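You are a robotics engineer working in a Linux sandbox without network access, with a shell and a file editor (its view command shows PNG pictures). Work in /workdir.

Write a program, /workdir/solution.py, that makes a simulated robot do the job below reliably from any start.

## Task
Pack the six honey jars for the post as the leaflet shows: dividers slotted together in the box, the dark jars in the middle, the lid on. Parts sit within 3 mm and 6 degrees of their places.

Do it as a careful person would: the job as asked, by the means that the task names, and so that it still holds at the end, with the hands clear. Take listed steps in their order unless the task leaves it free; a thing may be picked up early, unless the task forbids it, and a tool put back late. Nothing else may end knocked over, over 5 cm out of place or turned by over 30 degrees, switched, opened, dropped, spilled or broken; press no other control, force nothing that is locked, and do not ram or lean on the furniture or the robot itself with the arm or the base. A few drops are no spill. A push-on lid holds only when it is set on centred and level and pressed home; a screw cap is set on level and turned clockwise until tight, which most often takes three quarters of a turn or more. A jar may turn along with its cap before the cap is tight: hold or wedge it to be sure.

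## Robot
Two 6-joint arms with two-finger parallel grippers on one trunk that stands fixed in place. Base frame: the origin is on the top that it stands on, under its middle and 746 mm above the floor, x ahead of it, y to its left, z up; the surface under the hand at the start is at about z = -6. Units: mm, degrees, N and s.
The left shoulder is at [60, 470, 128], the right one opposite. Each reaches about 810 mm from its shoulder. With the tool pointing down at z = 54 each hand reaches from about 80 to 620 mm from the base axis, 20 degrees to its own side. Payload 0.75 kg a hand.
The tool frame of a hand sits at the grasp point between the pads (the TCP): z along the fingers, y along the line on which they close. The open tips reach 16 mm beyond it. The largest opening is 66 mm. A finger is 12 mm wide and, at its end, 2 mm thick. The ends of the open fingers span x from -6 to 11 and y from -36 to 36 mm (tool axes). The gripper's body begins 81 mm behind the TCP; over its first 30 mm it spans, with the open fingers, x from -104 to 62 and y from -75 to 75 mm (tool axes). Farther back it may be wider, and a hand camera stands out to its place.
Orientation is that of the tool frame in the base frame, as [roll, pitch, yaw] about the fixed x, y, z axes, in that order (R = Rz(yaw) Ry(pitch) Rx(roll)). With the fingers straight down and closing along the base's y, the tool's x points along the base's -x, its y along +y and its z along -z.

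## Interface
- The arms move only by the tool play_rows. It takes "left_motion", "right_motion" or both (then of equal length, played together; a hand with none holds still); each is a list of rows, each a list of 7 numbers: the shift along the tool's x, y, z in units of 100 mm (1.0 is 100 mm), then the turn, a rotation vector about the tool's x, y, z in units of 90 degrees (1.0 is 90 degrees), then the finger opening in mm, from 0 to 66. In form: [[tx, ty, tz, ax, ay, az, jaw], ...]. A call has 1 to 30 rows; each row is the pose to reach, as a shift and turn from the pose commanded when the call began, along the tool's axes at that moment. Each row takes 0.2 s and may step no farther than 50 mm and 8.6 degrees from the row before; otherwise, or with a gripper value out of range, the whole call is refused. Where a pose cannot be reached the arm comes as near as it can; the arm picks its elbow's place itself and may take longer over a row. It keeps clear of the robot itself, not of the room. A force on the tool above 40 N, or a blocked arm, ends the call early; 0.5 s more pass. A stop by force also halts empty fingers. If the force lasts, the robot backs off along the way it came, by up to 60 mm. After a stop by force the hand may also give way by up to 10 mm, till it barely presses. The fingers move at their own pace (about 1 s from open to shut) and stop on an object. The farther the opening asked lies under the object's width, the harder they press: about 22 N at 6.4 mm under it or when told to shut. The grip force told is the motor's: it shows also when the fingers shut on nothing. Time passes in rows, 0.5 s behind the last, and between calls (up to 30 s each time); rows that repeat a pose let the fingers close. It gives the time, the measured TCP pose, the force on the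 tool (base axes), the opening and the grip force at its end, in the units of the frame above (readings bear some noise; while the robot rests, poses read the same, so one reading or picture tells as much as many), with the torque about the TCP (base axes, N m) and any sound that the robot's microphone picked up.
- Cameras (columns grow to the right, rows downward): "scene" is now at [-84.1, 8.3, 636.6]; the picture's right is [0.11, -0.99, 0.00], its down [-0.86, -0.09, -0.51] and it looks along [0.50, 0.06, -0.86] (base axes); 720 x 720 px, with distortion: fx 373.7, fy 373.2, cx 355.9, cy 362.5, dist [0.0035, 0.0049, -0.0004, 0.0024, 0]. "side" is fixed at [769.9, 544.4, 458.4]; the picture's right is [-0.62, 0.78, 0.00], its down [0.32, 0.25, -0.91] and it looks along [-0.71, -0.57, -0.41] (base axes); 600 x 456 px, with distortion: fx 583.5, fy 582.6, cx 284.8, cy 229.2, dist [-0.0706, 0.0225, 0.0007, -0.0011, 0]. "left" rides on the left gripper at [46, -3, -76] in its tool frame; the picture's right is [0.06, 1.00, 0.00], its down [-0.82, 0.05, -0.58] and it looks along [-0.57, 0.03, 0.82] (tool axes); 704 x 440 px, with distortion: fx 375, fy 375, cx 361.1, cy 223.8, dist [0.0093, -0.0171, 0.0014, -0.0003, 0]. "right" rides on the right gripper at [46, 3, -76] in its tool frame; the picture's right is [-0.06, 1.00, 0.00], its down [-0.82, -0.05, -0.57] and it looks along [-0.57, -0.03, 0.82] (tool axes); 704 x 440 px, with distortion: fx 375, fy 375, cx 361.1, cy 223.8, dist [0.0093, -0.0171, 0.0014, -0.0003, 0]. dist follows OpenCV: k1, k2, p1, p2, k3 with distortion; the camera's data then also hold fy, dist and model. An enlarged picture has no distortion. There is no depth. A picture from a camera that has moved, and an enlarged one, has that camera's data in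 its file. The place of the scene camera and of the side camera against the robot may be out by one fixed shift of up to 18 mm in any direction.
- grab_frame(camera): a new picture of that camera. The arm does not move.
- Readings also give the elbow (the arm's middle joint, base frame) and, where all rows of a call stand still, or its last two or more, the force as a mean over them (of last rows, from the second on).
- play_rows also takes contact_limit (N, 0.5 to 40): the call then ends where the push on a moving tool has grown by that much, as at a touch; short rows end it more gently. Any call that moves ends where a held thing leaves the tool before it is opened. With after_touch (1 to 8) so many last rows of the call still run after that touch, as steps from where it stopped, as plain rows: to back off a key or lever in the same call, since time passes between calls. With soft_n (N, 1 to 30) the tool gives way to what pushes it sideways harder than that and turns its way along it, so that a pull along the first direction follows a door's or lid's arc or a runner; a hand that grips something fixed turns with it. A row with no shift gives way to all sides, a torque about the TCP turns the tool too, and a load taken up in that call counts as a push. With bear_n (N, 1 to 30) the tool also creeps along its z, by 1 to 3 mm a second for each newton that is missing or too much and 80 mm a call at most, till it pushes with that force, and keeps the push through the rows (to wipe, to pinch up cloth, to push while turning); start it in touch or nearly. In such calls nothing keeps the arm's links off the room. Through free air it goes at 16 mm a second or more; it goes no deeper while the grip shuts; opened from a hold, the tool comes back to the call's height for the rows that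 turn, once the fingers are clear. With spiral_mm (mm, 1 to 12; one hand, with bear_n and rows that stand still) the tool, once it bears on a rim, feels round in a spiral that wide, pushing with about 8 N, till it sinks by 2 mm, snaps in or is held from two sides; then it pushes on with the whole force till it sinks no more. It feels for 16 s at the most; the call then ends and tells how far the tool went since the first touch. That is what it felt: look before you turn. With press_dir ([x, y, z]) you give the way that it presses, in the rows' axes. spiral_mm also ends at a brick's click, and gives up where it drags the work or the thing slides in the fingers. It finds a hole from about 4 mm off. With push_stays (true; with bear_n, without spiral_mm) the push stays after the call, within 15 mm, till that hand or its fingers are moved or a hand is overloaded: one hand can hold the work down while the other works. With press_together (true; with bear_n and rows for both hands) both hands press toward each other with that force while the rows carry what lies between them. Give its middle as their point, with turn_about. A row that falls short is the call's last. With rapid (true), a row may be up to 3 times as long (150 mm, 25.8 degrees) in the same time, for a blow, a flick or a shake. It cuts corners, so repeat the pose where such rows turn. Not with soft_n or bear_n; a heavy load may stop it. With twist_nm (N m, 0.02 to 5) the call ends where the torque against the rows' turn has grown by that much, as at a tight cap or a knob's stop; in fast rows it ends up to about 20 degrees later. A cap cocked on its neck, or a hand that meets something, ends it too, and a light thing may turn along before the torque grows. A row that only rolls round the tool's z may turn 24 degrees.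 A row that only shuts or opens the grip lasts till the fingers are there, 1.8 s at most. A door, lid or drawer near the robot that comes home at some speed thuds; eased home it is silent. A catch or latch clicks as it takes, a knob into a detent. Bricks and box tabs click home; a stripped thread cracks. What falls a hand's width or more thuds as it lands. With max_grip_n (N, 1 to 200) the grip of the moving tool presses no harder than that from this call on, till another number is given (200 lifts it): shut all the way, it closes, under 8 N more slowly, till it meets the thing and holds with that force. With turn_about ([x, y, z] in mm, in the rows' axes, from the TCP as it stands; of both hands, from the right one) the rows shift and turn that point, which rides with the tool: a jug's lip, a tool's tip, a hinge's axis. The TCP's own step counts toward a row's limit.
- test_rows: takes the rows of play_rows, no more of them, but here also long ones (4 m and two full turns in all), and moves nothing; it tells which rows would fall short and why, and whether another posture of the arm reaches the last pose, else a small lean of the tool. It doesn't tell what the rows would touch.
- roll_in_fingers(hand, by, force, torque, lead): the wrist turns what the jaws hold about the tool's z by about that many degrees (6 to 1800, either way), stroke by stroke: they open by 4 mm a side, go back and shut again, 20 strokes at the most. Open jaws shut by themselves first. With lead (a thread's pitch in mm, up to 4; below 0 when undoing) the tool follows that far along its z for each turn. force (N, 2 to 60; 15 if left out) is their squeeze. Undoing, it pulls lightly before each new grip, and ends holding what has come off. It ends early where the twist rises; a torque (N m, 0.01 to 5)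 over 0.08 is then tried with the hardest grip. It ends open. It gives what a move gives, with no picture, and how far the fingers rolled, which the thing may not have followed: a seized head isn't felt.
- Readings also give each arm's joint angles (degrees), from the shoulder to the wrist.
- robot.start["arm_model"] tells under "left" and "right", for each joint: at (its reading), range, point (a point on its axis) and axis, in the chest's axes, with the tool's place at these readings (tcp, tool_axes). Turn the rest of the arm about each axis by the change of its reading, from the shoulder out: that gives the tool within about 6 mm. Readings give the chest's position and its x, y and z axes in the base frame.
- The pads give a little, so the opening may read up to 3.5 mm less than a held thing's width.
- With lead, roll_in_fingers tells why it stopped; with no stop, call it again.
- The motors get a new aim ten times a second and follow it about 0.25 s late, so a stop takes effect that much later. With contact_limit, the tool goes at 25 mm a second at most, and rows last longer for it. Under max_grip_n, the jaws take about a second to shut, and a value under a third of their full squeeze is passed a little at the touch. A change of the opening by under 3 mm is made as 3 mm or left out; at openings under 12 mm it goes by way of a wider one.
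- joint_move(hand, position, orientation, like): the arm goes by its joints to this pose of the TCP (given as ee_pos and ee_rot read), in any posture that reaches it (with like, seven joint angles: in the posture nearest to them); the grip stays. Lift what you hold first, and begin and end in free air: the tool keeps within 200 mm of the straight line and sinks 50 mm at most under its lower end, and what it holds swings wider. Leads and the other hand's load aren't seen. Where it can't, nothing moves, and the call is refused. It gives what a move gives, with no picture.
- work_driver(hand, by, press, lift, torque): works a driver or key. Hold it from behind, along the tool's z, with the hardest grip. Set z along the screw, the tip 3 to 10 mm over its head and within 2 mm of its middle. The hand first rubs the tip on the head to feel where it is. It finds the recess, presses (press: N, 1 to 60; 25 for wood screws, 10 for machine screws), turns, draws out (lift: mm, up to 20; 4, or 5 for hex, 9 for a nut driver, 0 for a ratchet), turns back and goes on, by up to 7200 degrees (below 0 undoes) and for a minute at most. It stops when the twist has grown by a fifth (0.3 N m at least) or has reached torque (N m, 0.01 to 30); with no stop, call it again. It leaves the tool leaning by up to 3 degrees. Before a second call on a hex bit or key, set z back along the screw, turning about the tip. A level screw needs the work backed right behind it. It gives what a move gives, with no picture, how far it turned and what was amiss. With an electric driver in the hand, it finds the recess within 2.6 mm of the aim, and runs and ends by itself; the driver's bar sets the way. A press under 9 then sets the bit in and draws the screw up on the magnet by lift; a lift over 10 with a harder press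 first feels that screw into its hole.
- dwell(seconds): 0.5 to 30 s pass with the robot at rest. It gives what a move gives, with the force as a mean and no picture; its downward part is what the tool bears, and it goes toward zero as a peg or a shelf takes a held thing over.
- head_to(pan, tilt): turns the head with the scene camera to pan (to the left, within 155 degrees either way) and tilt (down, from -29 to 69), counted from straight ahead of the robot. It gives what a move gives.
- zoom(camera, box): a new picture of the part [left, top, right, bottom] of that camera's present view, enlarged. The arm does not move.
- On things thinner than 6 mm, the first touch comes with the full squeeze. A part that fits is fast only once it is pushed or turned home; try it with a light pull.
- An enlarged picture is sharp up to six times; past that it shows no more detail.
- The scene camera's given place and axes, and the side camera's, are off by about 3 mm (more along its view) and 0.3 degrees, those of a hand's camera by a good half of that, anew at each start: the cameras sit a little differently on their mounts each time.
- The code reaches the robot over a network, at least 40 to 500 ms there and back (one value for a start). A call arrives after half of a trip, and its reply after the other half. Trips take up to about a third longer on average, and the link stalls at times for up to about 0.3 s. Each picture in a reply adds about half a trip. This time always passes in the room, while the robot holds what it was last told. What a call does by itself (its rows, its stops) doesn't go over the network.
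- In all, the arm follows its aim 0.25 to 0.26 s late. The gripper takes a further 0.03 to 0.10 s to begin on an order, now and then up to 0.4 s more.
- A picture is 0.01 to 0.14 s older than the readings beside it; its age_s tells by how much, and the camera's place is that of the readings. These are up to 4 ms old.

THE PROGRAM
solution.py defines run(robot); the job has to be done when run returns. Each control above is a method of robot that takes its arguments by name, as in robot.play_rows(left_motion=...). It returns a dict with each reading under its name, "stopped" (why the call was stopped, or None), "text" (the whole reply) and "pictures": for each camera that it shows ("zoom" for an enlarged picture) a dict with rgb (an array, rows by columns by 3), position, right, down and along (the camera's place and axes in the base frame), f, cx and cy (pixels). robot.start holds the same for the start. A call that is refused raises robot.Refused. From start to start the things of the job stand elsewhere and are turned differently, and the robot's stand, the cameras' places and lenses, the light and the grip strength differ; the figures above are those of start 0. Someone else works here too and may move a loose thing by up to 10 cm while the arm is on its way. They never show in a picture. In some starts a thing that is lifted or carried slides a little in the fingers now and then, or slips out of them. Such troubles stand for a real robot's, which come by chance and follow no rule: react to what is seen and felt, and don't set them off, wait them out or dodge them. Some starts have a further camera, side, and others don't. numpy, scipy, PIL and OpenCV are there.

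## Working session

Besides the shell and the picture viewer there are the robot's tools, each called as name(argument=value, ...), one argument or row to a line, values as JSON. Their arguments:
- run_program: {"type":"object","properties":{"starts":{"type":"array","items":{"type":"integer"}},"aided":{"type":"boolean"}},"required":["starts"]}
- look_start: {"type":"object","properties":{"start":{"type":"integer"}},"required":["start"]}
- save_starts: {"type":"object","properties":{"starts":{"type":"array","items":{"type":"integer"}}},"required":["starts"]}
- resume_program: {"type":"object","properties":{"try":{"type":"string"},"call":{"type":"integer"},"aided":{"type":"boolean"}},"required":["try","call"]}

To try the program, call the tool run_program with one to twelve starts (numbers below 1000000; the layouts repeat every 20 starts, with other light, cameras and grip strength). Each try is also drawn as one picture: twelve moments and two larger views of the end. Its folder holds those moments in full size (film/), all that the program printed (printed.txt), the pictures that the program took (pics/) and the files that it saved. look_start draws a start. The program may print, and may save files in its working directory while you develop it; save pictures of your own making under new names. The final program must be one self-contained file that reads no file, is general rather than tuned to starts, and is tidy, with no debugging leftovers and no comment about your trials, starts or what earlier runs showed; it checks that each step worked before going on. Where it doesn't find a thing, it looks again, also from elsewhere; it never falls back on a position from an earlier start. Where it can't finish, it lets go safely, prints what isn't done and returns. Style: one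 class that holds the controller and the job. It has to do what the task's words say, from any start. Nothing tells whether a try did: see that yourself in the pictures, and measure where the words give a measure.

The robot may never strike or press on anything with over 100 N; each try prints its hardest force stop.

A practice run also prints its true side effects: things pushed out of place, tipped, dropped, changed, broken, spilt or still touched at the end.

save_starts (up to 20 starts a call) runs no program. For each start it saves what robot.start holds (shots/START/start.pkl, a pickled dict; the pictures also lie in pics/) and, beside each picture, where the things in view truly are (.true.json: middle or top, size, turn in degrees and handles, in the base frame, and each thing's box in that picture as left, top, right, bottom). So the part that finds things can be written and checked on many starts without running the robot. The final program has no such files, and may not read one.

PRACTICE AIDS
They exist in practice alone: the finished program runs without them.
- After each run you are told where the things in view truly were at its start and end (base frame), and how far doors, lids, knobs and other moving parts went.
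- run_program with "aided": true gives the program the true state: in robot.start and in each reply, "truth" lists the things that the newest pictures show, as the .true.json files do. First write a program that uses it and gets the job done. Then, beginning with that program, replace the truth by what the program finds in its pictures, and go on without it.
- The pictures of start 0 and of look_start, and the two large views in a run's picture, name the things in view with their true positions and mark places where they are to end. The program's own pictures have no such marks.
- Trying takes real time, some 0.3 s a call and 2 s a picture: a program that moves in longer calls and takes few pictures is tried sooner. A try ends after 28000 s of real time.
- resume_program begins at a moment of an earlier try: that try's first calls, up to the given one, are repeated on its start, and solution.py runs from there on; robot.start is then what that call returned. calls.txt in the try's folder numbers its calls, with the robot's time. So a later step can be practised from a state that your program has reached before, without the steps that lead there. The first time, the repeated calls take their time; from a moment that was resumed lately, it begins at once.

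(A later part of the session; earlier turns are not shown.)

```bash
cd /workdir; wc -l src/*.py dev/*.py; cat src/00_head.py src/10_shapes.py
```

```text
   184 src/00_head.py
   236 src/10_shapes.py
    14 src/20_class.py
   237 src/25_arm.py
   168 src/30_fit.py
   223 src/40_see.py
   298 src/50_job.py
    45 dev/base0.py
    68 dev/dbg.py
    30 dev/drops.py
     6 dev/ed.py
    16 dev/ev.py
    16 dev/exp1.py
    14 dev/mont.py
    20 dev/p1.py
     7 dev/p2.py
    25 dev/p3.py
    19 dev/p4.py
    29 dev/p5.py
     9 dev/p6.py
    15 dev/p7.py
    28 dev/t1.py
    28 dev/t10.py
    16 dev/t11.py
    11 dev/t12.py
    16 dev/t13.py
    17 dev/t14.py
    19 dev/t15.py
     9 dev/t16.py
    16 dev/t17.py
    16 dev/t18.py
    18 dev/t19.py
    18 dev/t2.py
    16 dev/t20.py
    18 dev/t3.py
    30 dev/t4.py
    11 dev/t5.py
    31 dev/t6.py
    53 dev/t7.py
    17 dev/t8.py
    13 dev/t9.py
    47 dev/tail.py
    33 dev/tail_drop.py
     7 dev/util.py
  2167 total
"""Packs six honey jars into a gift box: dividers, dark jars, light jars, lid.

The arms are too soft to be trusted blind, so every part, and each hand, is located by
fitting the edges of its known shape to camera pictures. All poses live in the frame of
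the scene camera ("world"); a running estimate of each arm's error maps them to the
frame of the motor readings. Units: mm, degrees, N.
"""
import itertools
from types import SimpleNamespace

import cv2
import numpy as np
from scipy.linalg import block_diag
from scipy.ndimage import gaussian_filter1d
from scipy.spatial.transform import Rotation

X, Y, Z = np.eye(3)
HANDS = ("left", "right")
SIDE = {"left": 1, "right": -1}

# The parts. Each has its origin in the middle of its underside and its length along x.
BOX_L, BOX_W, BOX_H = 167.0, 115.0, 40.0
WALL, LINER, FLOOR, GROOVE, PITCH = 3.0, 4.0, 4.0, 4.2, 52.0
LONG_L, SHORT_L, CARD_T, CARD_H = 159.0, 107.0, 3.0, 36.0
LID_L, LID_W, LID_H, FIN_L, FIN_T, FIN_TOP = 177.0, 125.0, 49.0, 90.0, 6.0, 77.0
JAR_R, JAR_H, CAP_R, CAP_H = 23.0, 66.0, 19.2, 13.0
BOARD_L, BOARD_W, BOARD_T, RACK_PITCH = 200.0, 290.0, 8.0, 50.0
GROUND = (-100, -520, 660, 520)  # least and greatest x and y of the work area

# How the inner side of an edge differs from the outer, as weights on the log of R, G, B.
WARMER = np.array([1.0, 0.0, -1.0]) / 0.3
GREENER = np.array([-1.0, 1.0, 0.0]) / 0.3
BRIGHTER = np.ones(3) / 3 / 0.18
DARKER = -BRIGHTER
UNLIKE = np.zeros(3)

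# Colours of level faces against the grey top: mean and spread of log brightness, log R/B and log G/R.
COLOURS = {
    "card": ((-0.5, 0.82, -0.29), (0.6, 0.18, 0.08)),
    "wood": ((-0.3, 0.47, -0.18), (0.4, 0.11, 0.07)),
    "green": ((-0.9, -0.05, 0.37), (0.6, 0.2, 0.13)),
    "gold": ((0.0, 1.15, -0.2), (0.3, 0.28, 0.07)),
    "black": ((-0.7, -0.05, 0.0), (0.3, 0.16, 0.08)),
    "label": ((0.47, 0.1, -0.03), (0.3, 0.15, 0.08)),
    "amber": ((-0.05, 1.05, -0.35), (0.3, 0.35, 0.09)),
    "brown": ((-0.65, 0.32, -0.22), (0.35, 0.35, 0.16)),
    "grey": ((-0.15, 0.0, 0.0), (0.4, 0.12, 0.07)),
}
SHADE = np.array([-0.8, 0.25, -0.09])  # what an upright face adds to these

# The hand, in tool axes. A finger's y counts from its pad.
PAD = np.array([1.5, 0.0, 8.0])
FINGER_WEDGE = np.array([[7, 0, 17], [7, 2, 16], [-2, 0, 17], [16, 25, -32], [16, 6, -32], [-27, 7, -52],
                         [-2, 20, -55]], float)
FINGER_KNUCKLE = np.array([[23, 8, -43], [23, 27, -42], [20, 34, -44], [14, 36, -47], [1, 39, -57],
                           [3, 7, -57]], float)
FINGER_OUTLINE = (((7.3, 3.0, 17.8), (14.7, 18.6, -18.5), X),
                  ((-2.1, 0.1, 16.7), (-23.2, 5.9, -41.9), -Y),
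                  ((5.7, 0.1, 16.8), (-2.6, 0.1, 16.7), -Y))
HAND_BLOCKS = (((-32, -78, -112), (32, 78, -68)), ((-45, -40, -215), (35, 40, -100)),
               ((-112, -25, -160), (-30, 25, -85)), ((30, -14, -112), (64, 14, -76)))
JOINTS = [0, 1, 3, 4, 5, 6]
SHOULDER, ELBOW, WRIST_BEND, WRIST_ROLL = 1, 2, 4, 5
STRETCHED = 22.0  # elbow angle under which the arm counts as out of reach
OPEN = 66.0
ROW_UNITS = np.array([100, 100, 100, 90, 90, 90])
SCATTER = np.array([0.35, 0.35, 0.35, 0.12, 0.12, 0.12])  # of the pose that the motors aim at
REMAINDER = np.array([0.8, 0.8, 0.8, 0.25, 0.25, 0.25])  # pose error that the arm model leaves


# ---------------------------------------------------------------- geometry

def turn(vector):
    """Rotation matrix of a rotation vector in degrees."""
    return cv2.Rodrigues(np.radians(np.array(vector, float)))[0]


def turn_vector(matrix):
    return Rotation.from_matrix(matrix).as_rotvec(degrees=True)


def frame(position=(0, 0, 0), rotation=None):
    pose = np.eye(4)
    pose[:3, 3] = position
    if rotation is not None:
        pose[:3, :3] = rotation
    return pose


def upright(position, yaw=0.0):
    return frame(position, turn(Z * yaw))


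def fingers_down(position, heading=0.0):
    """Tool pose with the fingers down and the hand camera looking along `heading`."""
    return frame(position, turn(Z * heading) @ np.diag([-1.0, 1.0, -1.0]))


def inverse(pose):
    return frame(-pose[:3, :3].T @ pose[:3, 3], pose[:3, :3].T)


def apply(pose, points):
    return np.asarray(points, float) @ pose[:3, :3].T + pose[:3, 3]


def raised(pose, height):
    return frame(Z * height) @ pose


def stepped(pose, step):
    """`pose` after a shift and turn (six numbers) along its own axes."""
    return pose @ frame(step[:3], turn(step[3:]))


def step_between(start, end):
    change = inverse(start) @ end
    return np.r_[change[:3, 3], turn_vector(change[:3, :3])]


def gap_between(start, end):
    """Shift and turn from one pose to another, along the axes they are given in."""
    return np.r_[end[:3, 3] - start[:3, 3], turn_vector(end[:3, :3] @ start[:3, :3].T)]


def about(point, spread):
    """Uncertainty of a pose, as a matrix, whose turns go round `point` and not its origin."""
    matrix = np.eye(6)
    matrix[:3, 3:] = np.radians(np.cross(point, np.eye(3))).T
    return matrix * np.maximum(spread, 1e-4)


def yaw_of(pose):
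    return np.degrees(np.arctan2(pose[1, 0], pose[0, 0]))


def tilt_of(pose):
    return np.degrees(np.arccos(np.clip(pose[2, 2], -1, 1)))


def wrapped(angle, period=360.0):
    return (angle + period / 2) % period - period / 2


def unit(vectors):
    return vectors / np.maximum(np.linalg.norm(vectors, axis=-1, keepdims=True), 1e-9)


def dot(a, b):
    return np.sum(a * b, axis=-1)


def resemblance(traits, colour):
    """How well (0 to 1) the traits of a level face agree with a colour."""
    mean, spread = COLOURS[colour]
    return 1 / (1 + (np.sum(((traits - mean) / spread) ** 2, -1) / 3.5) ** 3)


def corners(low, high):
    return np.array([[x, y, z] for x in (low[0], high[0]) for y in (low[1], high[1])
                     for z in (low[2], high[2])], float)


def wires(vertices, count):
    """Points along the lines between all pairs of `vertices`."""
    a, b = np.triu_indices(len(vertices), 1)
    return np.linspace(vertices[a], vertices[b], count).reshape(-1, 3)


def distance_to_block(points, low, high):
    """Distance of the nearest point from an axis-aligned block; below zero inside it."""
    beyond = np.maximum(low - points, points - high)
    return np.min(np.linalg.norm(np.maximum(beyond, 0), axis=1) + np.minimum(beyond.max(1), 0))


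def hits_block(origin, ends, low, high):
    """Which of the segments from `origin` to `ends` pass through an axis-aligned block."""
    way = ends - origin
    way = np.where(np.abs(way) < 1e-9, 1e-9, way)
    a, b = (low - origin) / way, (high - origin) / way
    enter, leave = np.minimum(a, b).max(1), np.maximum(a, b).min(1)
    return (enter < leave) & (enter < 1) & (leave > 0)


# ---------------------------------------------------------------- shapes

def edge(start, end, face, other, crease, outline, radius=0.0, spacing=7.0):
    """Samples along the straight edge between two faces, given by their normals.

    `crease` is the contrast of `face` against `other`, and `outline` the contrast of the
    part against its background; None leaves that case out. A row holds the point, half
    the sample's length, both normals, both contrasts and the radius of the rounding.
    """
    start, end = np.array(start, float), np.array(end, float)
    count = max(1, round(np.linalg.norm(end - start) / spacing))
    half = (end - start) / count / 2
    contrasts = [np.full(3, np.nan) if c is None else c for c in (crease, outline)]
    return [np.concatenate([start + (2 * i + 1) * half, half, face, other, *contrasts, [radius]])
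            for i in range(count)]


def compass(count):
    angles = np.arange(count) * 2 * np.pi / count
    return np.c_[np.cos(angles), np.sin(angles), np.zeros(count)]


def ring(height, radius, slopes, crease, outline, rounding=0.0):
    """Samples round a circular edge; `slopes` are the elevations of its faces' normals."""
    rows = []
    for out in compass(40):
        point, half = out * radius + Z * height, np.cross(Z, out) * 1.2
        face, other = (out * np.cos(s) + Z * np.sin(s) for s in np.radians(slopes))
        rows += edge(point - half, point + half, face, other, crease, outline, rounding)
    return rows


def block_edges(length, width, height, outline, radius=0.0, spacing=7.0):
    rows = []
    for along, out, a, b in ((X, Y, length / 2, width / 2), (Y, X, width / 2, length / 2)):
        for s in (1, -1):
            p, q = s * b * out - (a - 3) * along, s * b * out + (a - 3) * along
            rows += edge(p + Z * height, q + Z * height, Z, s * out, BRIGHTER, outline, radius, spacing)
            rows += edge(p, q, -Z, s * out, None, outline, radius, spacing)
    for sx in (1, -1):
        for sy in (1, -1):
            corner = np.array([sx * length / 2, sy * width / 2, 0])
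            rows += edge(corner + Z * 3, corner + Z * (height - 3), sx * X, sy * Y, None, outline, radius, spacing)
    return rows


def block(length, width, bottom, top, x=0.0, y=0.0):
    return (np.array([x - length / 2, y - width / 2, bottom]),
            np.array([x + length / 2, y + width / 2, top]))


def border(length, width, height):
    """Points round a level rectangle."""
    steps = np.linspace(-0.5, 0.5, 6)[:-1]
    half = [[t * length, -width / 2] for t in steps] + [[length / 2, t * width] for t in steps]
    return np.array([[s * x, s * y, height] for x, y in half for s in (1, -1)])


def patch(points, colour, normals=Z, present=True):
    """Surface points that show a colour (or, with `present` false, must not show it)."""
    return SimpleNamespace(points=points, normals=np.broadcast_to(normals, points.shape), colour=colour,
                           present=present)


def shape(rows, height=0.0, blocks=(), patches=(), flanks=()):
    """A part's looks: `blocks` fill it, to hide what is behind; `flanks` are cylinder sides."""
    edges, middle = np.array(rows), Z * height / 2
    return SimpleNamespace(edges=edges, middle=middle, radius=np.linalg.norm(edges[:, :3] - middle, axis=1).max(),
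                           blocks=blocks, patches=patches, flanks=flanks)


def box_shape():
    rows = block_edges(BOX_L, BOX_W, BOX_H, WARMER, 0.6)
    blocks = [block(BOX_L, BOX_W, 0, FLOOR)]
    thick = WALL + LINER
    for s in (1, -1):
        blocks.append(block(BOX_L, thick, 0, BOX_H, y=s * (BOX_W - thick) / 2))
        blocks.append(block(thick, BOX_W, 0, BOX_H, x=s * (BOX_L - thick) / 2))
        for along, out, reach, depth, grooves in (
                (X, s * Y, BOX_L / 2 - thick, BOX_W / 2 - thick, (-PITCH / 2, PITCH / 2)),
                (Y, s * X, BOX_W / 2 - thick, BOX_L / 2 - thick, (0.0,))):
            top = out * depth + Z * BOX_H
            stops = (-reach, *grooves, reach)
            for a, b in zip(stops, stops[1:]):
                rows += edge(top + along * (a + 5), top + along * (b - 5), Z, -out, BRIGHTER, BRIGHTER, 1.2, 10)
            for groove in grooves:
                for side in (1, -1):
                    lip = top + along * (groove + side * GROOVE / 2)
                    rows += edge(lip + out, lip + out * 3, Z, -side * along, BRIGHTER, BRIGHTER, 1.2, 1)
                    rows += edge(lip - Z * 4, lip - Z * 32, -out, -side * along, BRIGHTER, BRIGHTER, 1.2)
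    patches = [patch(border(BOX_L - 8, BOX_W - 8, BOX_H), "card"),
               patch(border(BOX_L + 28, BOX_W + 28, BOX_H / 2), "card", present=False)]
    return shape(rows, BOX_H, blocks, patches)


def card_shape(length, slots, slots_up):
    """A divider: plates with cut corners, joined over half their height between them."""
    def across(x, z, face, other, crease, outline):
        return edge([x, -1, z], [x, 1, z], face, other, crease, outline, spacing=0.7)

    rows = []
    stops = [-length / 2, *(slot + s * GROOVE / 2 for slot in slots for s in (-1, 1)), length / 2]
    for a, b in zip(stops[::2], stops[1::2]):
        for s in (1, -1):
            y = s * CARD_T / 2
            rows += edge([a + 3, y, CARD_H], [b - 3, y, CARD_H], Z, s * Y, BRIGHTER, UNLIKE, spacing=5)
            rows += edge([a + 3, y, 0], [b - 3, y, 0], -Z, s * Y, None, UNLIKE)
        for x, s in ((a, -1), (b, 1)):
            chamfer, end = unit(Z + s * X), abs(x) == length / 2
            low, high = (0, CARD_H) if end else (CARD_H / 2, CARD_H) if slots_up else (0, CARD_H / 2)
            for y in (CARD_T / 2, -CARD_T / 2):
                rows += edge([x, y, low + 3], [x, y, high - 3], s * X, np.sign(y) * Y, None, UNLIKE, spacing=6)
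            if end or slots_up:
                rows += across(x - 2 * s, CARD_H, Z, chamfer, None, UNLIKE)
                rows += across(x, CARD_H - 2, chamfer, s * X, BRIGHTER, UNLIKE)
            else:
                rows += across(x - 2 * s, CARD_H, Z, chamfer, BRIGHTER, BRIGHTER)
                rows += across(x, CARD_H, Z, -s * X, BRIGHTER, BRIGHTER)
    return shape(rows, CARD_H, [block(length, CARD_T, 0, CARD_H)])


def lid_shape():
    rows = block_edges(LID_L, LID_W, LID_H, GREENER, 0.6)
    for s in (1, -1):
        y = s * FIN_T / 2
        rows += edge([-30, y, FIN_TOP], [30, y, FIN_TOP], Z, s * Y, BRIGHTER, None)
    patches = [patch(border(LID_L - 10, LID_W - 10, LID_H), "green"),
               patch(border(LID_L + 40, LID_W + 40, LID_H / 2), "green", present=False)]
    return shape(rows, FIN_TOP, [block(LID_L, LID_W, 0, LID_H), block(FIN_L, FIN_T, LID_H, FIN_TOP)], patches)


def jar_shape(cap, honey, against_label):
    rows = ring(JAR_H, CAP_R, (90, 0), None, UNLIKE, 1.2) + ring(JAR_H - CAP_H, CAP_R, (-90, 0), None, UNLIKE)
    rows += ring(34, JAR_R, (2, -2), against_label, None) + ring(14, JAR_R, (-2, 2), against_label, None)
    flanks = [(CAP_R, z) for z in (56, 59, 62)] + [(JAR_R, z) for z in range(10, 40, 5)]
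    blocks = [block(a * r, b * r, 0, top) for r, top in ((JAR_R, 44), (CAP_R, JAR_H))
              for a, b in ((1.84, 0.76), (1.41, 1.41), (0.76, 1.84))]
    out = compass(12)
    patches = [patch(np.vstack([out * 14 + Z * JAR_H, out * CAP_R + Z * 60]), cap, np.vstack([[Z] * 12, out])),
               patch(out * JAR_R + Z * 24, "label", out),
               patch(np.vstack([out * JAR_R + Z * 42, out * JAR_R + Z * 7]), honey, np.vstack([out, out]))]
    return shape(rows, JAR_H, blocks, patches, flanks)


def board_shape():
    patches = [patch(border(BOARD_L - 12, BOARD_W - 12, BOARD_T), "wood"),
               patch(border(BOARD_L - 12, BOARD_W - 12, BOARD_T), "grey", present=False),
               patch(border(BOARD_L + 14, BOARD_W + 14, BOARD_T), "wood", present=False)]
    return shape(block_edges(BOARD_L, BOARD_W, BOARD_T, WARMER, 1.0, 14), patches=patches)


def fingers_shape(opening, eye):
    """The outline of both fingers as the hand's own camera, at `eye`, sees it."""
    rows = []
    for mirror in (np.array([1, 1, 1]), np.array([1, -1, 1])):
        for start, end, out in FINGER_OUTLINE:
            start, end = (start + Y * opening / 2) * mirror, (end + Y * opening / 2) * mirror
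            across = unit(np.cross(eye - start, end - start))
            towards = unit(np.cross(end - start, across))
            across = across * np.sign(across @ (out * mirror))
            rows += edge(start, end, unit(across + towards), unit(across - towards), None, DARKER / 2, spacing=3)
    return shape(rows)


SHAPES = {
    "box": box_shape(),
    "board": board_shape(),
    "long": card_shape(LONG_L, (-PITCH / 2, PITCH / 2), slots_up=True),
    "short": card_shape(SHORT_L, (0.0,), slots_up=False),
    "dark": jar_shape("black", "brown", DARKER),
    "light": jar_shape("gold", "amber", WARMER),
    "lid": lid_shape(),
}
CARDS, JARS = ("long", "short"), ("dark", "light")


def rest(pose, yaws, doubt, least, steady=True):
    """A way in which a part may rest on the top: at which `yaws` to look for it, how far off
    such a guess may be, and which share of its edges must show. Unless `steady`, it may also
    lean on or lie on top of other things."""
    return SimpleNamespace(poses=np.array([upright(0 * X, yaw) @ pose for yaw in yaws]), doubt=np.array(doubt, float),
                           least=least, steady=steady)


ON_BOARD, ON_SIDE = frame(Z * BOARD_T), frame([-JAR_H / 2, 0, JAR_R + 4], turn(Y * 90))
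JAR_RESTS = (rest(ON_BOARD, [0], [4, 4, 4, 0.2, 0.2, 0], 0.7),
             rest(ON_BOARD, [0], [4, 4, 4, 18, 18, 0], 0.65, steady=False),
             rest(ON_SIDE, range(0, 360, 20), [4, 4, 4, 15, 15, 0], 0.65, steady=False))
RESTS = {
    "box": (rest(frame(), range(0, 180, 10), [7, 7, 9, 0.3, 0.3, 5], 0.5),),
    "board": (rest(frame(), range(0, 180, 6), [8, 8, 1, 0.2, 0.2, 4], 0.45),),
    "dark": JAR_RESTS,
    "light": JAR_RESTS,
    "lid": (rest(ON_BOARD, range(0, 180, 10), [7, 7, 7, 1, 1, 5], 0.8),
            rest(ON_BOARD, range(0, 180, 10), [7, 7, 7, 12, 10, 8], 0.6, steady=False)),
}

# Where each part belongs, in the box's frame and in the leaflet's order.
PLACES = {
    "long divider": upright([0, 0, FLOOR]),
    "short divider 1": upright([-PITCH / 2, 0, FLOOR], 90),
    "short divider 2": upright([PITCH / 2, 0, FLOOR], 90),
    "dark jar 1": upright([0, PITCH / 2, FLOOR]),
    "dark jar 2": upright([0, -PITCH / 2, FLOOR]),
    "light jar 1": upright([PITCH, PITCH / 2, FLOOR]),
    "light jar 2": upright([PITCH, -PITCH / 2, FLOOR]),
    "light jar 3": upright([-PITCH, PITCH / 2, FLOOR]),
    "light jar 4": upright([-PITCH, -PITCH / 2, FLOOR]),
    "lid on top": upright([0, 0, FLOOR + JAR_H + WALL - LID_H]),
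}

# How each kind is handled: the width and height at which it is gripped, the opening to approach
# with, the choice of grips along it and of leans, the height over its seat at which it is clear
# of all that is in the box by then, how well it has to be lined up to go in, and its play there.
CARD_GRIP = dict(size=CARD_T, height=CARD_H - 9, opening=14, leans=range(-30, 31, 10), clearance=52,
                 tolerance=(0.7, 0.25, 2.0, 0.8, 0.6, 0.2), play=(0.5, 0.5, 0.1, 0.5, 0.05, 0.3))
JAR_GRIP = dict(size=2 * CAP_R, height=JAR_H - 6, opening=58, offsets=(0,), leans=(0, -10, -20, -30), clearance=80,
                tolerance=(0.6, 0.6, 2.0, 0.8, 0.8, 4.0), play=(0.7, 0.7, 0.2, 0.1, 0.1, 0))
HANDLING = {
    "long": SimpleNamespace(offsets=(0,), **CARD_GRIP),
    "short": SimpleNamespace(offsets=(-26, -18, 18, 26), **CARD_GRIP),
    "dark": SimpleNamespace(**JAR_GRIP),
    "light": SimpleNamespace(**JAR_GRIP),
    "lid": SimpleNamespace(size=FIN_T, height=FIN_TOP - 12, opening=24, offsets=(0,), leans=range(-30, 31, 10),
                           clearance=60, tolerance=(0.6, 0.6, 2.0, 0.6, 0.6, 0.4), play=(1, 1, 0.5, 0.2, 0.2, 1)),
}


def kind_of(name):
    return name.split()[0]


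def symmetries(name):
    return [upright([0, 0, 0], yaw) for yaw in range(0, 360, 15 if kind_of(name) in JARS else 180)]
```

```bash
cd /workdir; cat src/20_class.py src/25_arm.py
```

```text
class HoneyPacker:
    """The controller and the job. A step that goes wrong raises RuntimeError and is tried anew."""

    def __init__(self, robot):
        self.robot = robot
        self.reading = robot.start
        self.random = np.random.default_rng(0)
        self.pose, self.shape, self.holder, self.covariance = {}, {}, {}, {}
        self.white = {}
        self.overview, self.closer = None, []
        self.packed = set()
        self.arm = {hand: self.new_arm(hand) for hand in HANDS}
        self.take_reading(robot.start)

    # ------------------------------------------------------------ arm model

    def new_arm(self, hand):
        """An arm's state. Its error has four parts of six numbers: joint offsets, sag per
        lever, the shift and turn of the world against the base, and a local remainder."""
        model = self.robot.start["arm_model"][hand]
        chest = np.array(self.robot.start["chest position"])
        spread = np.r_[1, 1, 1, 3, 3, 3, 0, 0.6, 0.5, 1, 0.7, 0, 11, 11, 7, 0.3, 0.3, 0.3, REMAINDER]
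        return SimpleNamespace(
            zero=np.array(model["at"])[JOINTS], limits=np.array(model["range"])[JOINTS],
            points=np.array(model["point"])[JOINTS] + chest, axes=unit(np.array(model["axis"])[JOINTS]),
            tool=frame(model["tcp"] + chest, Rotation.from_matrix(np.transpose(model["tool_axes"])).as_matrix()),
            error=np.zeros(24), covariance=np.diag(spread ** 2.0), calibrated=False, mount=None,
            aim=self.read_pose(hand), aim_known=False, jaw=OPEN, joints=None, lag=np.zeros(6))

    def read_pose(self, hand):
        rotation = Rotation.from_euler("xyz", self.reading[f"{hand}_ee_rot"], degrees=True)
        return frame(self.reading[f"{hand}_ee_pos"], rotation.as_matrix())

    def width(self, hand):
        return self.reading[f"{hand}_gripper_width"]

    def forward(self, hand, joints):
        """Tool pose, its Jacobian (per degree) and the joints' places for a perfect arm."""
        arm, pose = self.arm[hand], np.eye(4)
        axes, points = np.zeros((2, 6, 3))
        for i, (axis, point, angle) in enumerate(zip(arm.axes, arm.points, joints - arm.zero)):
            axes[i], points[i] = pose[:3, :3] @ axis, apply(pose, point)
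            rotation = turn(axis * angle)
            pose = pose @ frame(point - rotation @ point, rotation)
        pose = pose @ arm.tool
        return pose, np.vstack([np.radians(np.cross(axes, pose[:3, 3] - points)).T, axes.T]), points

    def true_pose(self, hand, joints):
        """World pose of the tool at these joint readings, and its Jacobian."""
        offset, sag, shift, remainder = self.arm[hand].error.reshape(4, 6)
        lever = self.forward(hand, joints)[1][2] / 10
        pose, jacobian, _ = self.forward(hand, joints + offset + sag * lever)
        pose = frame(shift[:3], turn(shift[3:])) @ pose
        return frame(pose[:3, 3] + remainder[:3], turn(remainder[3:]) @ pose[:3, :3]), jacobian

    def solve(self, hand, target, joints, model):
        """Joint angles near `joints` at which `model` gives the pose `target`, or None."""
        joints = np.array(joints, float)
        for _ in range(25):
            pose, jacobian = model(hand, joints)[:2]
            gap = gap_between(pose, target)
            if np.abs(gap).max() < 0.005:
                return joints
            step = np.linalg.solve(jacobian.T @ jacobian + 1e-4 * np.eye(6), jacobian.T @ gap)
            joints += step * min(1, 25 / np.abs(step).max())
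            joints[ELBOW] = max(joints[ELBOW], 3)
        return None

    def joints_for(self, hand, target):
        """Joint readings that bring the tool to a world pose, or None if it is out of reach."""
        arm = self.arm[hand]
        out = target[:3, 3] - 200 * target[:3, 2] - arm.points[0]
        if np.linalg.norm(out) > 630:
            return None
        azimuth = np.degrees(np.arctan2(out[1], out[0]))
        roll = wrapped(np.degrees(np.arctan2(-target[0, 1], target[1, 1])) - azimuth)
        joints = self.solve(hand, target, [-SIDE[hand] * azimuth, 5, 95, 0, 75, SIDE[hand] * roll], self.true_pose)
        if joints is None:
            return None
        joints[WRIST_ROLL] = wrapped(joints[WRIST_ROLL])
        inside = np.all((joints > arm.limits[:, 0] + 4) & (joints < arm.limits[:, 1] - 4))
        return joints if inside and joints[ELBOW] > STRETCHED else None

    def take_reading(self, reply):
        self.reading = reply
        for hand, arm in self.arm.items():
            joints = np.array(reply[f"{hand}_joint angles"])[JOINTS]
            pose, jacobian, _ = self.forward(hand, joints)
            gap = gap_between(pose, self.read_pose(hand))
            arm.joints = joints + np.linalg.solve(jacobian.T @ jacobian + np.eye(6), jacobian.T @ gap)
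            if hand in self.pose:
                travel = gap_between(self.pose[hand], self.true_pose(hand, arm.joints)[0])
                fade = np.r_[np.ones(18), np.full(6, np.exp(-np.linalg.norm(travel * [1, 1, 1, 3, 3, 3]) / 200))]
                arm.error = arm.error * fade
                arm.covariance = arm.covariance * np.outer(fade, fade)
                arm.covariance[18:, 18:] += np.diag((1 - fade[18:] ** 2) * REMAINDER ** 2)
            self.pose[hand] = self.true_pose(hand, arm.joints)[0]

    def error_effect(self, hand):
        """How the tool's pose, along its own axes, depends on the arm's error."""
        pose, jacobian = self.true_pose(hand, self.arm[hand].joints)
        shift = np.eye(6)
        shift[:3, 3:] = np.radians(np.cross(np.eye(3), pose[:3, 3])).T
        effect = np.hstack([jacobian, jacobian * jacobian[2] / 10, shift, np.eye(6)])
        return np.kron(np.eye(2), pose[:3, :3].T) @ effect

    def hand_doubt(self, hand):
        effect = self.error_effect(hand)
        return np.sqrt(np.diag(effect @ self.arm[hand].covariance @ effect.T) + REMAINDER ** 2)

    def learn_error(self, hand, doubt):
        """Kalman update of the arm's error from the hand pose just fitted with prior `doubt`."""
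        arm, effect = self.arm[hand], self.error_effect(hand)
        surprise = step_between(self.true_pose(hand, arm.joints)[0], self.pose[hand])
        sharpness = np.linalg.inv(self.covariance[hand])
        information = sharpness - np.diag(doubt ** -2.0)
        soften = np.linalg.inv(np.eye(6) + information * (REMAINDER / 8) ** 2)
        information, evidence = soften @ information, soften @ sharpness @ surprise
        shared = arm.covariance @ effect.T
        gain = shared @ np.linalg.inv(np.eye(6) + information @ effect @ shared)
        arm.error = arm.error + gain @ evidence
        covariance = arm.covariance - gain @ information @ shared.T
        arm.covariance = (covariance + covariance.T) / 2
        self.pose[hand] = self.true_pose(hand, arm.joints)[0]

    # ------------------------------------------------------------ motion

    def play(self, hand, aims, jaw=None):
        """Sends aims (poses in the frame of the readings) as rows."""
        arm = self.arm[hand]
        arm.jaw = arm.jaw if jaw is None else float(np.clip(jaw, 0, OPEN))
        path = [arm.aim]
        for aim in aims:
            start, step = path[-1], step_between(path[-1], aim)
            count = int(max(np.linalg.norm(step[:3]) / 48, np.linalg.norm(step[3:]) / 8)) + 1
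            path += [stepped(start, step * (i + 1) / count) for i in range(count)]
        for first in range(1, len(path), 18):
            part = path[first:first + 18]
            rows = [[*(step_between(arm.aim, aim) / ROW_UNITS).tolist(), arm.jaw] for aim in part]
            self.take_reading(self.robot.play_rows(**{f"{hand}_motion": rows}))
            arm.aim = part[-1]
            if self.reading["stopped"]:
                arm.aim, arm.aim_known = self.read_pose(hand), False
                raise RuntimeError(f"the {hand} hand was stopped: {self.reading['stopped']}")

    def lead(self, hand, joints, way):
        """How far the joints' aims must lie off to bear the arm's weight and to move it `way`.

        A joint whose `way` is zero is aimed at the middle of its friction, so that it stays put.
        """
        points = self.forward(hand, joints)[2]
        reach = np.linalg.norm((points[WRIST_BEND] - points[SHOULDER])[:2])
        sag = np.array([0, 0.2 - reach / 300, -0.3, 0, -0.05, 0])
        friction = np.array([0.13, 0.3 + reach / 600, 0.38, 0.17, 0.24, 0.15])
        return sag + self.arm[hand].lag + way * friction

    def drive(self, hand, path, jaw=None, free_air=True):
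        """Takes the joints along `path`. In free air, what they fall short is noted for the next move."""
        arm = self.arm[hand]
        before, way, aims = arm.joints, np.zeros(6), []
        for joints in path:
            moving = np.abs(joints - before) > 0.02
            way, before = np.where(moving, np.sign(joints - before), way), np.where(moving, joints, before)
            aims.append(self.forward(hand, joints + self.lead(hand, joints, way))[0])
        self.play(hand, aims, jaw)
        self.log("joints", way, path[-1] - arm.joints, arm.lag, arm.joints[ELBOW])  # DEV
        if free_air:
            short = np.clip(path[-1] - arm.joints, -0.4, 0.4) * (way != 0)
            arm.lag = np.clip(0.95 * arm.lag + 0.25 * short, -0.5, 0.5)

    def move(self, hand, *targets, jaw=None, pace=35.0, free_air=True):
        """Takes the tool in straight lines through world poses, at `pace` mm a row."""
        path, start = [self.arm[hand].joints], self.pose[hand]
        for target in targets:
            goal = self.joints_for(hand, target)
            if goal is None:
                raise RuntimeError(f"the {hand} hand cannot reach {np.round(target[:3, 3])}")
            spin = SIDE[hand] * ((goal - path[-1])[WRIST_ROLL] - (goal - path[-1])[0])
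            lean = turn_vector(turn(-Z * spin) @ target[:3, :3] @ start[:3, :3].T)
            shift = target[:3, 3] - start[:3, 3]
            count = int(max(np.linalg.norm(shift), 5 * np.linalg.norm(lean + Z * spin)) / pace) + 1
            shares = np.arange(1, count + 1) / count
            if target is targets[-1]:
                shares = np.r_[shares[:-1], 1 - 0.4 / count, 1 - 0.1 / count, 1, 1]
            for t in shares:
                pose = frame(start[:3, 3] + t * shift, turn(Z * spin * t) @ turn(lean * t) @ start[:3, :3])
                path.append(self.solve(hand, pose, path[-1], self.true_pose))
                if path[-1] is None:
                    raise RuntimeError(f"the {hand} hand finds no way to {np.round(target[:3, 3])}")
            start = target
        self.drive(hand, path[1:], jaw, free_air)

    def joint_effect(self, hand, name):
        """Shift and turn of the tool or of a held thing, in world axes, per degree of each joint."""
        jacobian = self.true_pose(hand, self.arm[hand].joints)[1]
        lever = self.world(name)[:3, 3] - self.pose[hand][:3, 3]
        jacobian[:3] += np.radians(np.cross(jacobian[3:].T, lever)).T
        return jacobian

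    def settle(self, hand, name, target, tolerance, hover=0.0, rounds=15):
        """Creeps till the tool, or the held thing `name`, is within `tolerance` of a pose.

        With `hover` it ends that much higher, where a `dip` will take it through the pose.
        """
        arm, tolerance = self.arm[hand], np.array(tolerance, float)
        local = np.kron(np.eye(2), target[:3, :3].T) / tolerance[:, None]
        for done in range(rounds + 1):
            jacobian = self.joint_effect(hand, name)
            swing = jacobian[:, SHOULDER] / jacobian[2, SHOULDER]
            weigh = local @ (np.eye(6) - (hover > 0) * np.outer(swing - np.eye(6)[2], np.eye(6)[2]))
            miss, effect = weigh @ (gap_between(self.world(name), target) + hover * swing), weigh @ jacobian
            self.log("settle", miss * tolerance)  # DEV
            if np.abs(miss).max() < 1 + 0.04 * done:
                return True
            # Each joint that moves adds its own scatter, so only those that pay are used.
            scatter = np.linalg.inv(self.joint_effect(hand, hand)) * SCATTER
            options = []
            for choice in range(1, 64):
                part = effect * ((choice >> np.arange(6)) & 1)
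                step = np.linalg.solve(part.T @ part + 0.05 * np.eye(6), part.T @ miss)
                cost = np.sum((miss - part @ step) ** 2) + 0.5 * np.sum(part ** 2 @ scatter ** 2)
                options.append((cost + 0.05 * step @ step, choice, step))
            if done < rounds:
                self.drive(hand, [arm.joints + min(options)[2]] * 2)
        return False

    def dip(self, hand, name, depth):
        """Goes down by the shoulder alone, which keeps the alignment of all other joints."""
        step = -depth / self.joint_effect(hand, name)[2, SHOULDER]
        self.drive(hand, [self.arm[hand].joints + np.eye(6)[SHOULDER] * step * t for t in (0.5, 1, 1)], free_air=False)

    def fix_aim(self, hand):
        """Rows count from the last aim; a move by the joints, in free air, makes sure of it."""
        arm = self.arm[hand]
        if not arm.aim_known:
            angles = Rotation.from_matrix(arm.aim[:3, :3]).as_euler("xyz", degrees=True)
            self.take_reading(self.robot.joint_move(hand=hand, position=arm.aim[:3, 3].tolist(),
                                                    orientation=angles.tolist(),
                                                    like=list(self.reading[f"{hand}_joint angles"])))
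            arm.aim_known, arm.lag = True, np.zeros(6)

    def set_jaw(self, hand, opening, rows=5):
        self.play(hand, [self.arm[hand].aim] * rows, opening)

    def park(self, hand):
        """Takes a hand up and aside, out of the scene camera's view of the work."""
        home = fingers_down([250, SIDE[hand] * 400, 210], -SIDE[hand] * 50)
        if np.linalg.norm(home[:3, 3] - self.pose[hand][:3, 3]) > 50:
            self.move(hand, home, pace=45)
        self.fix_aim(hand)
```

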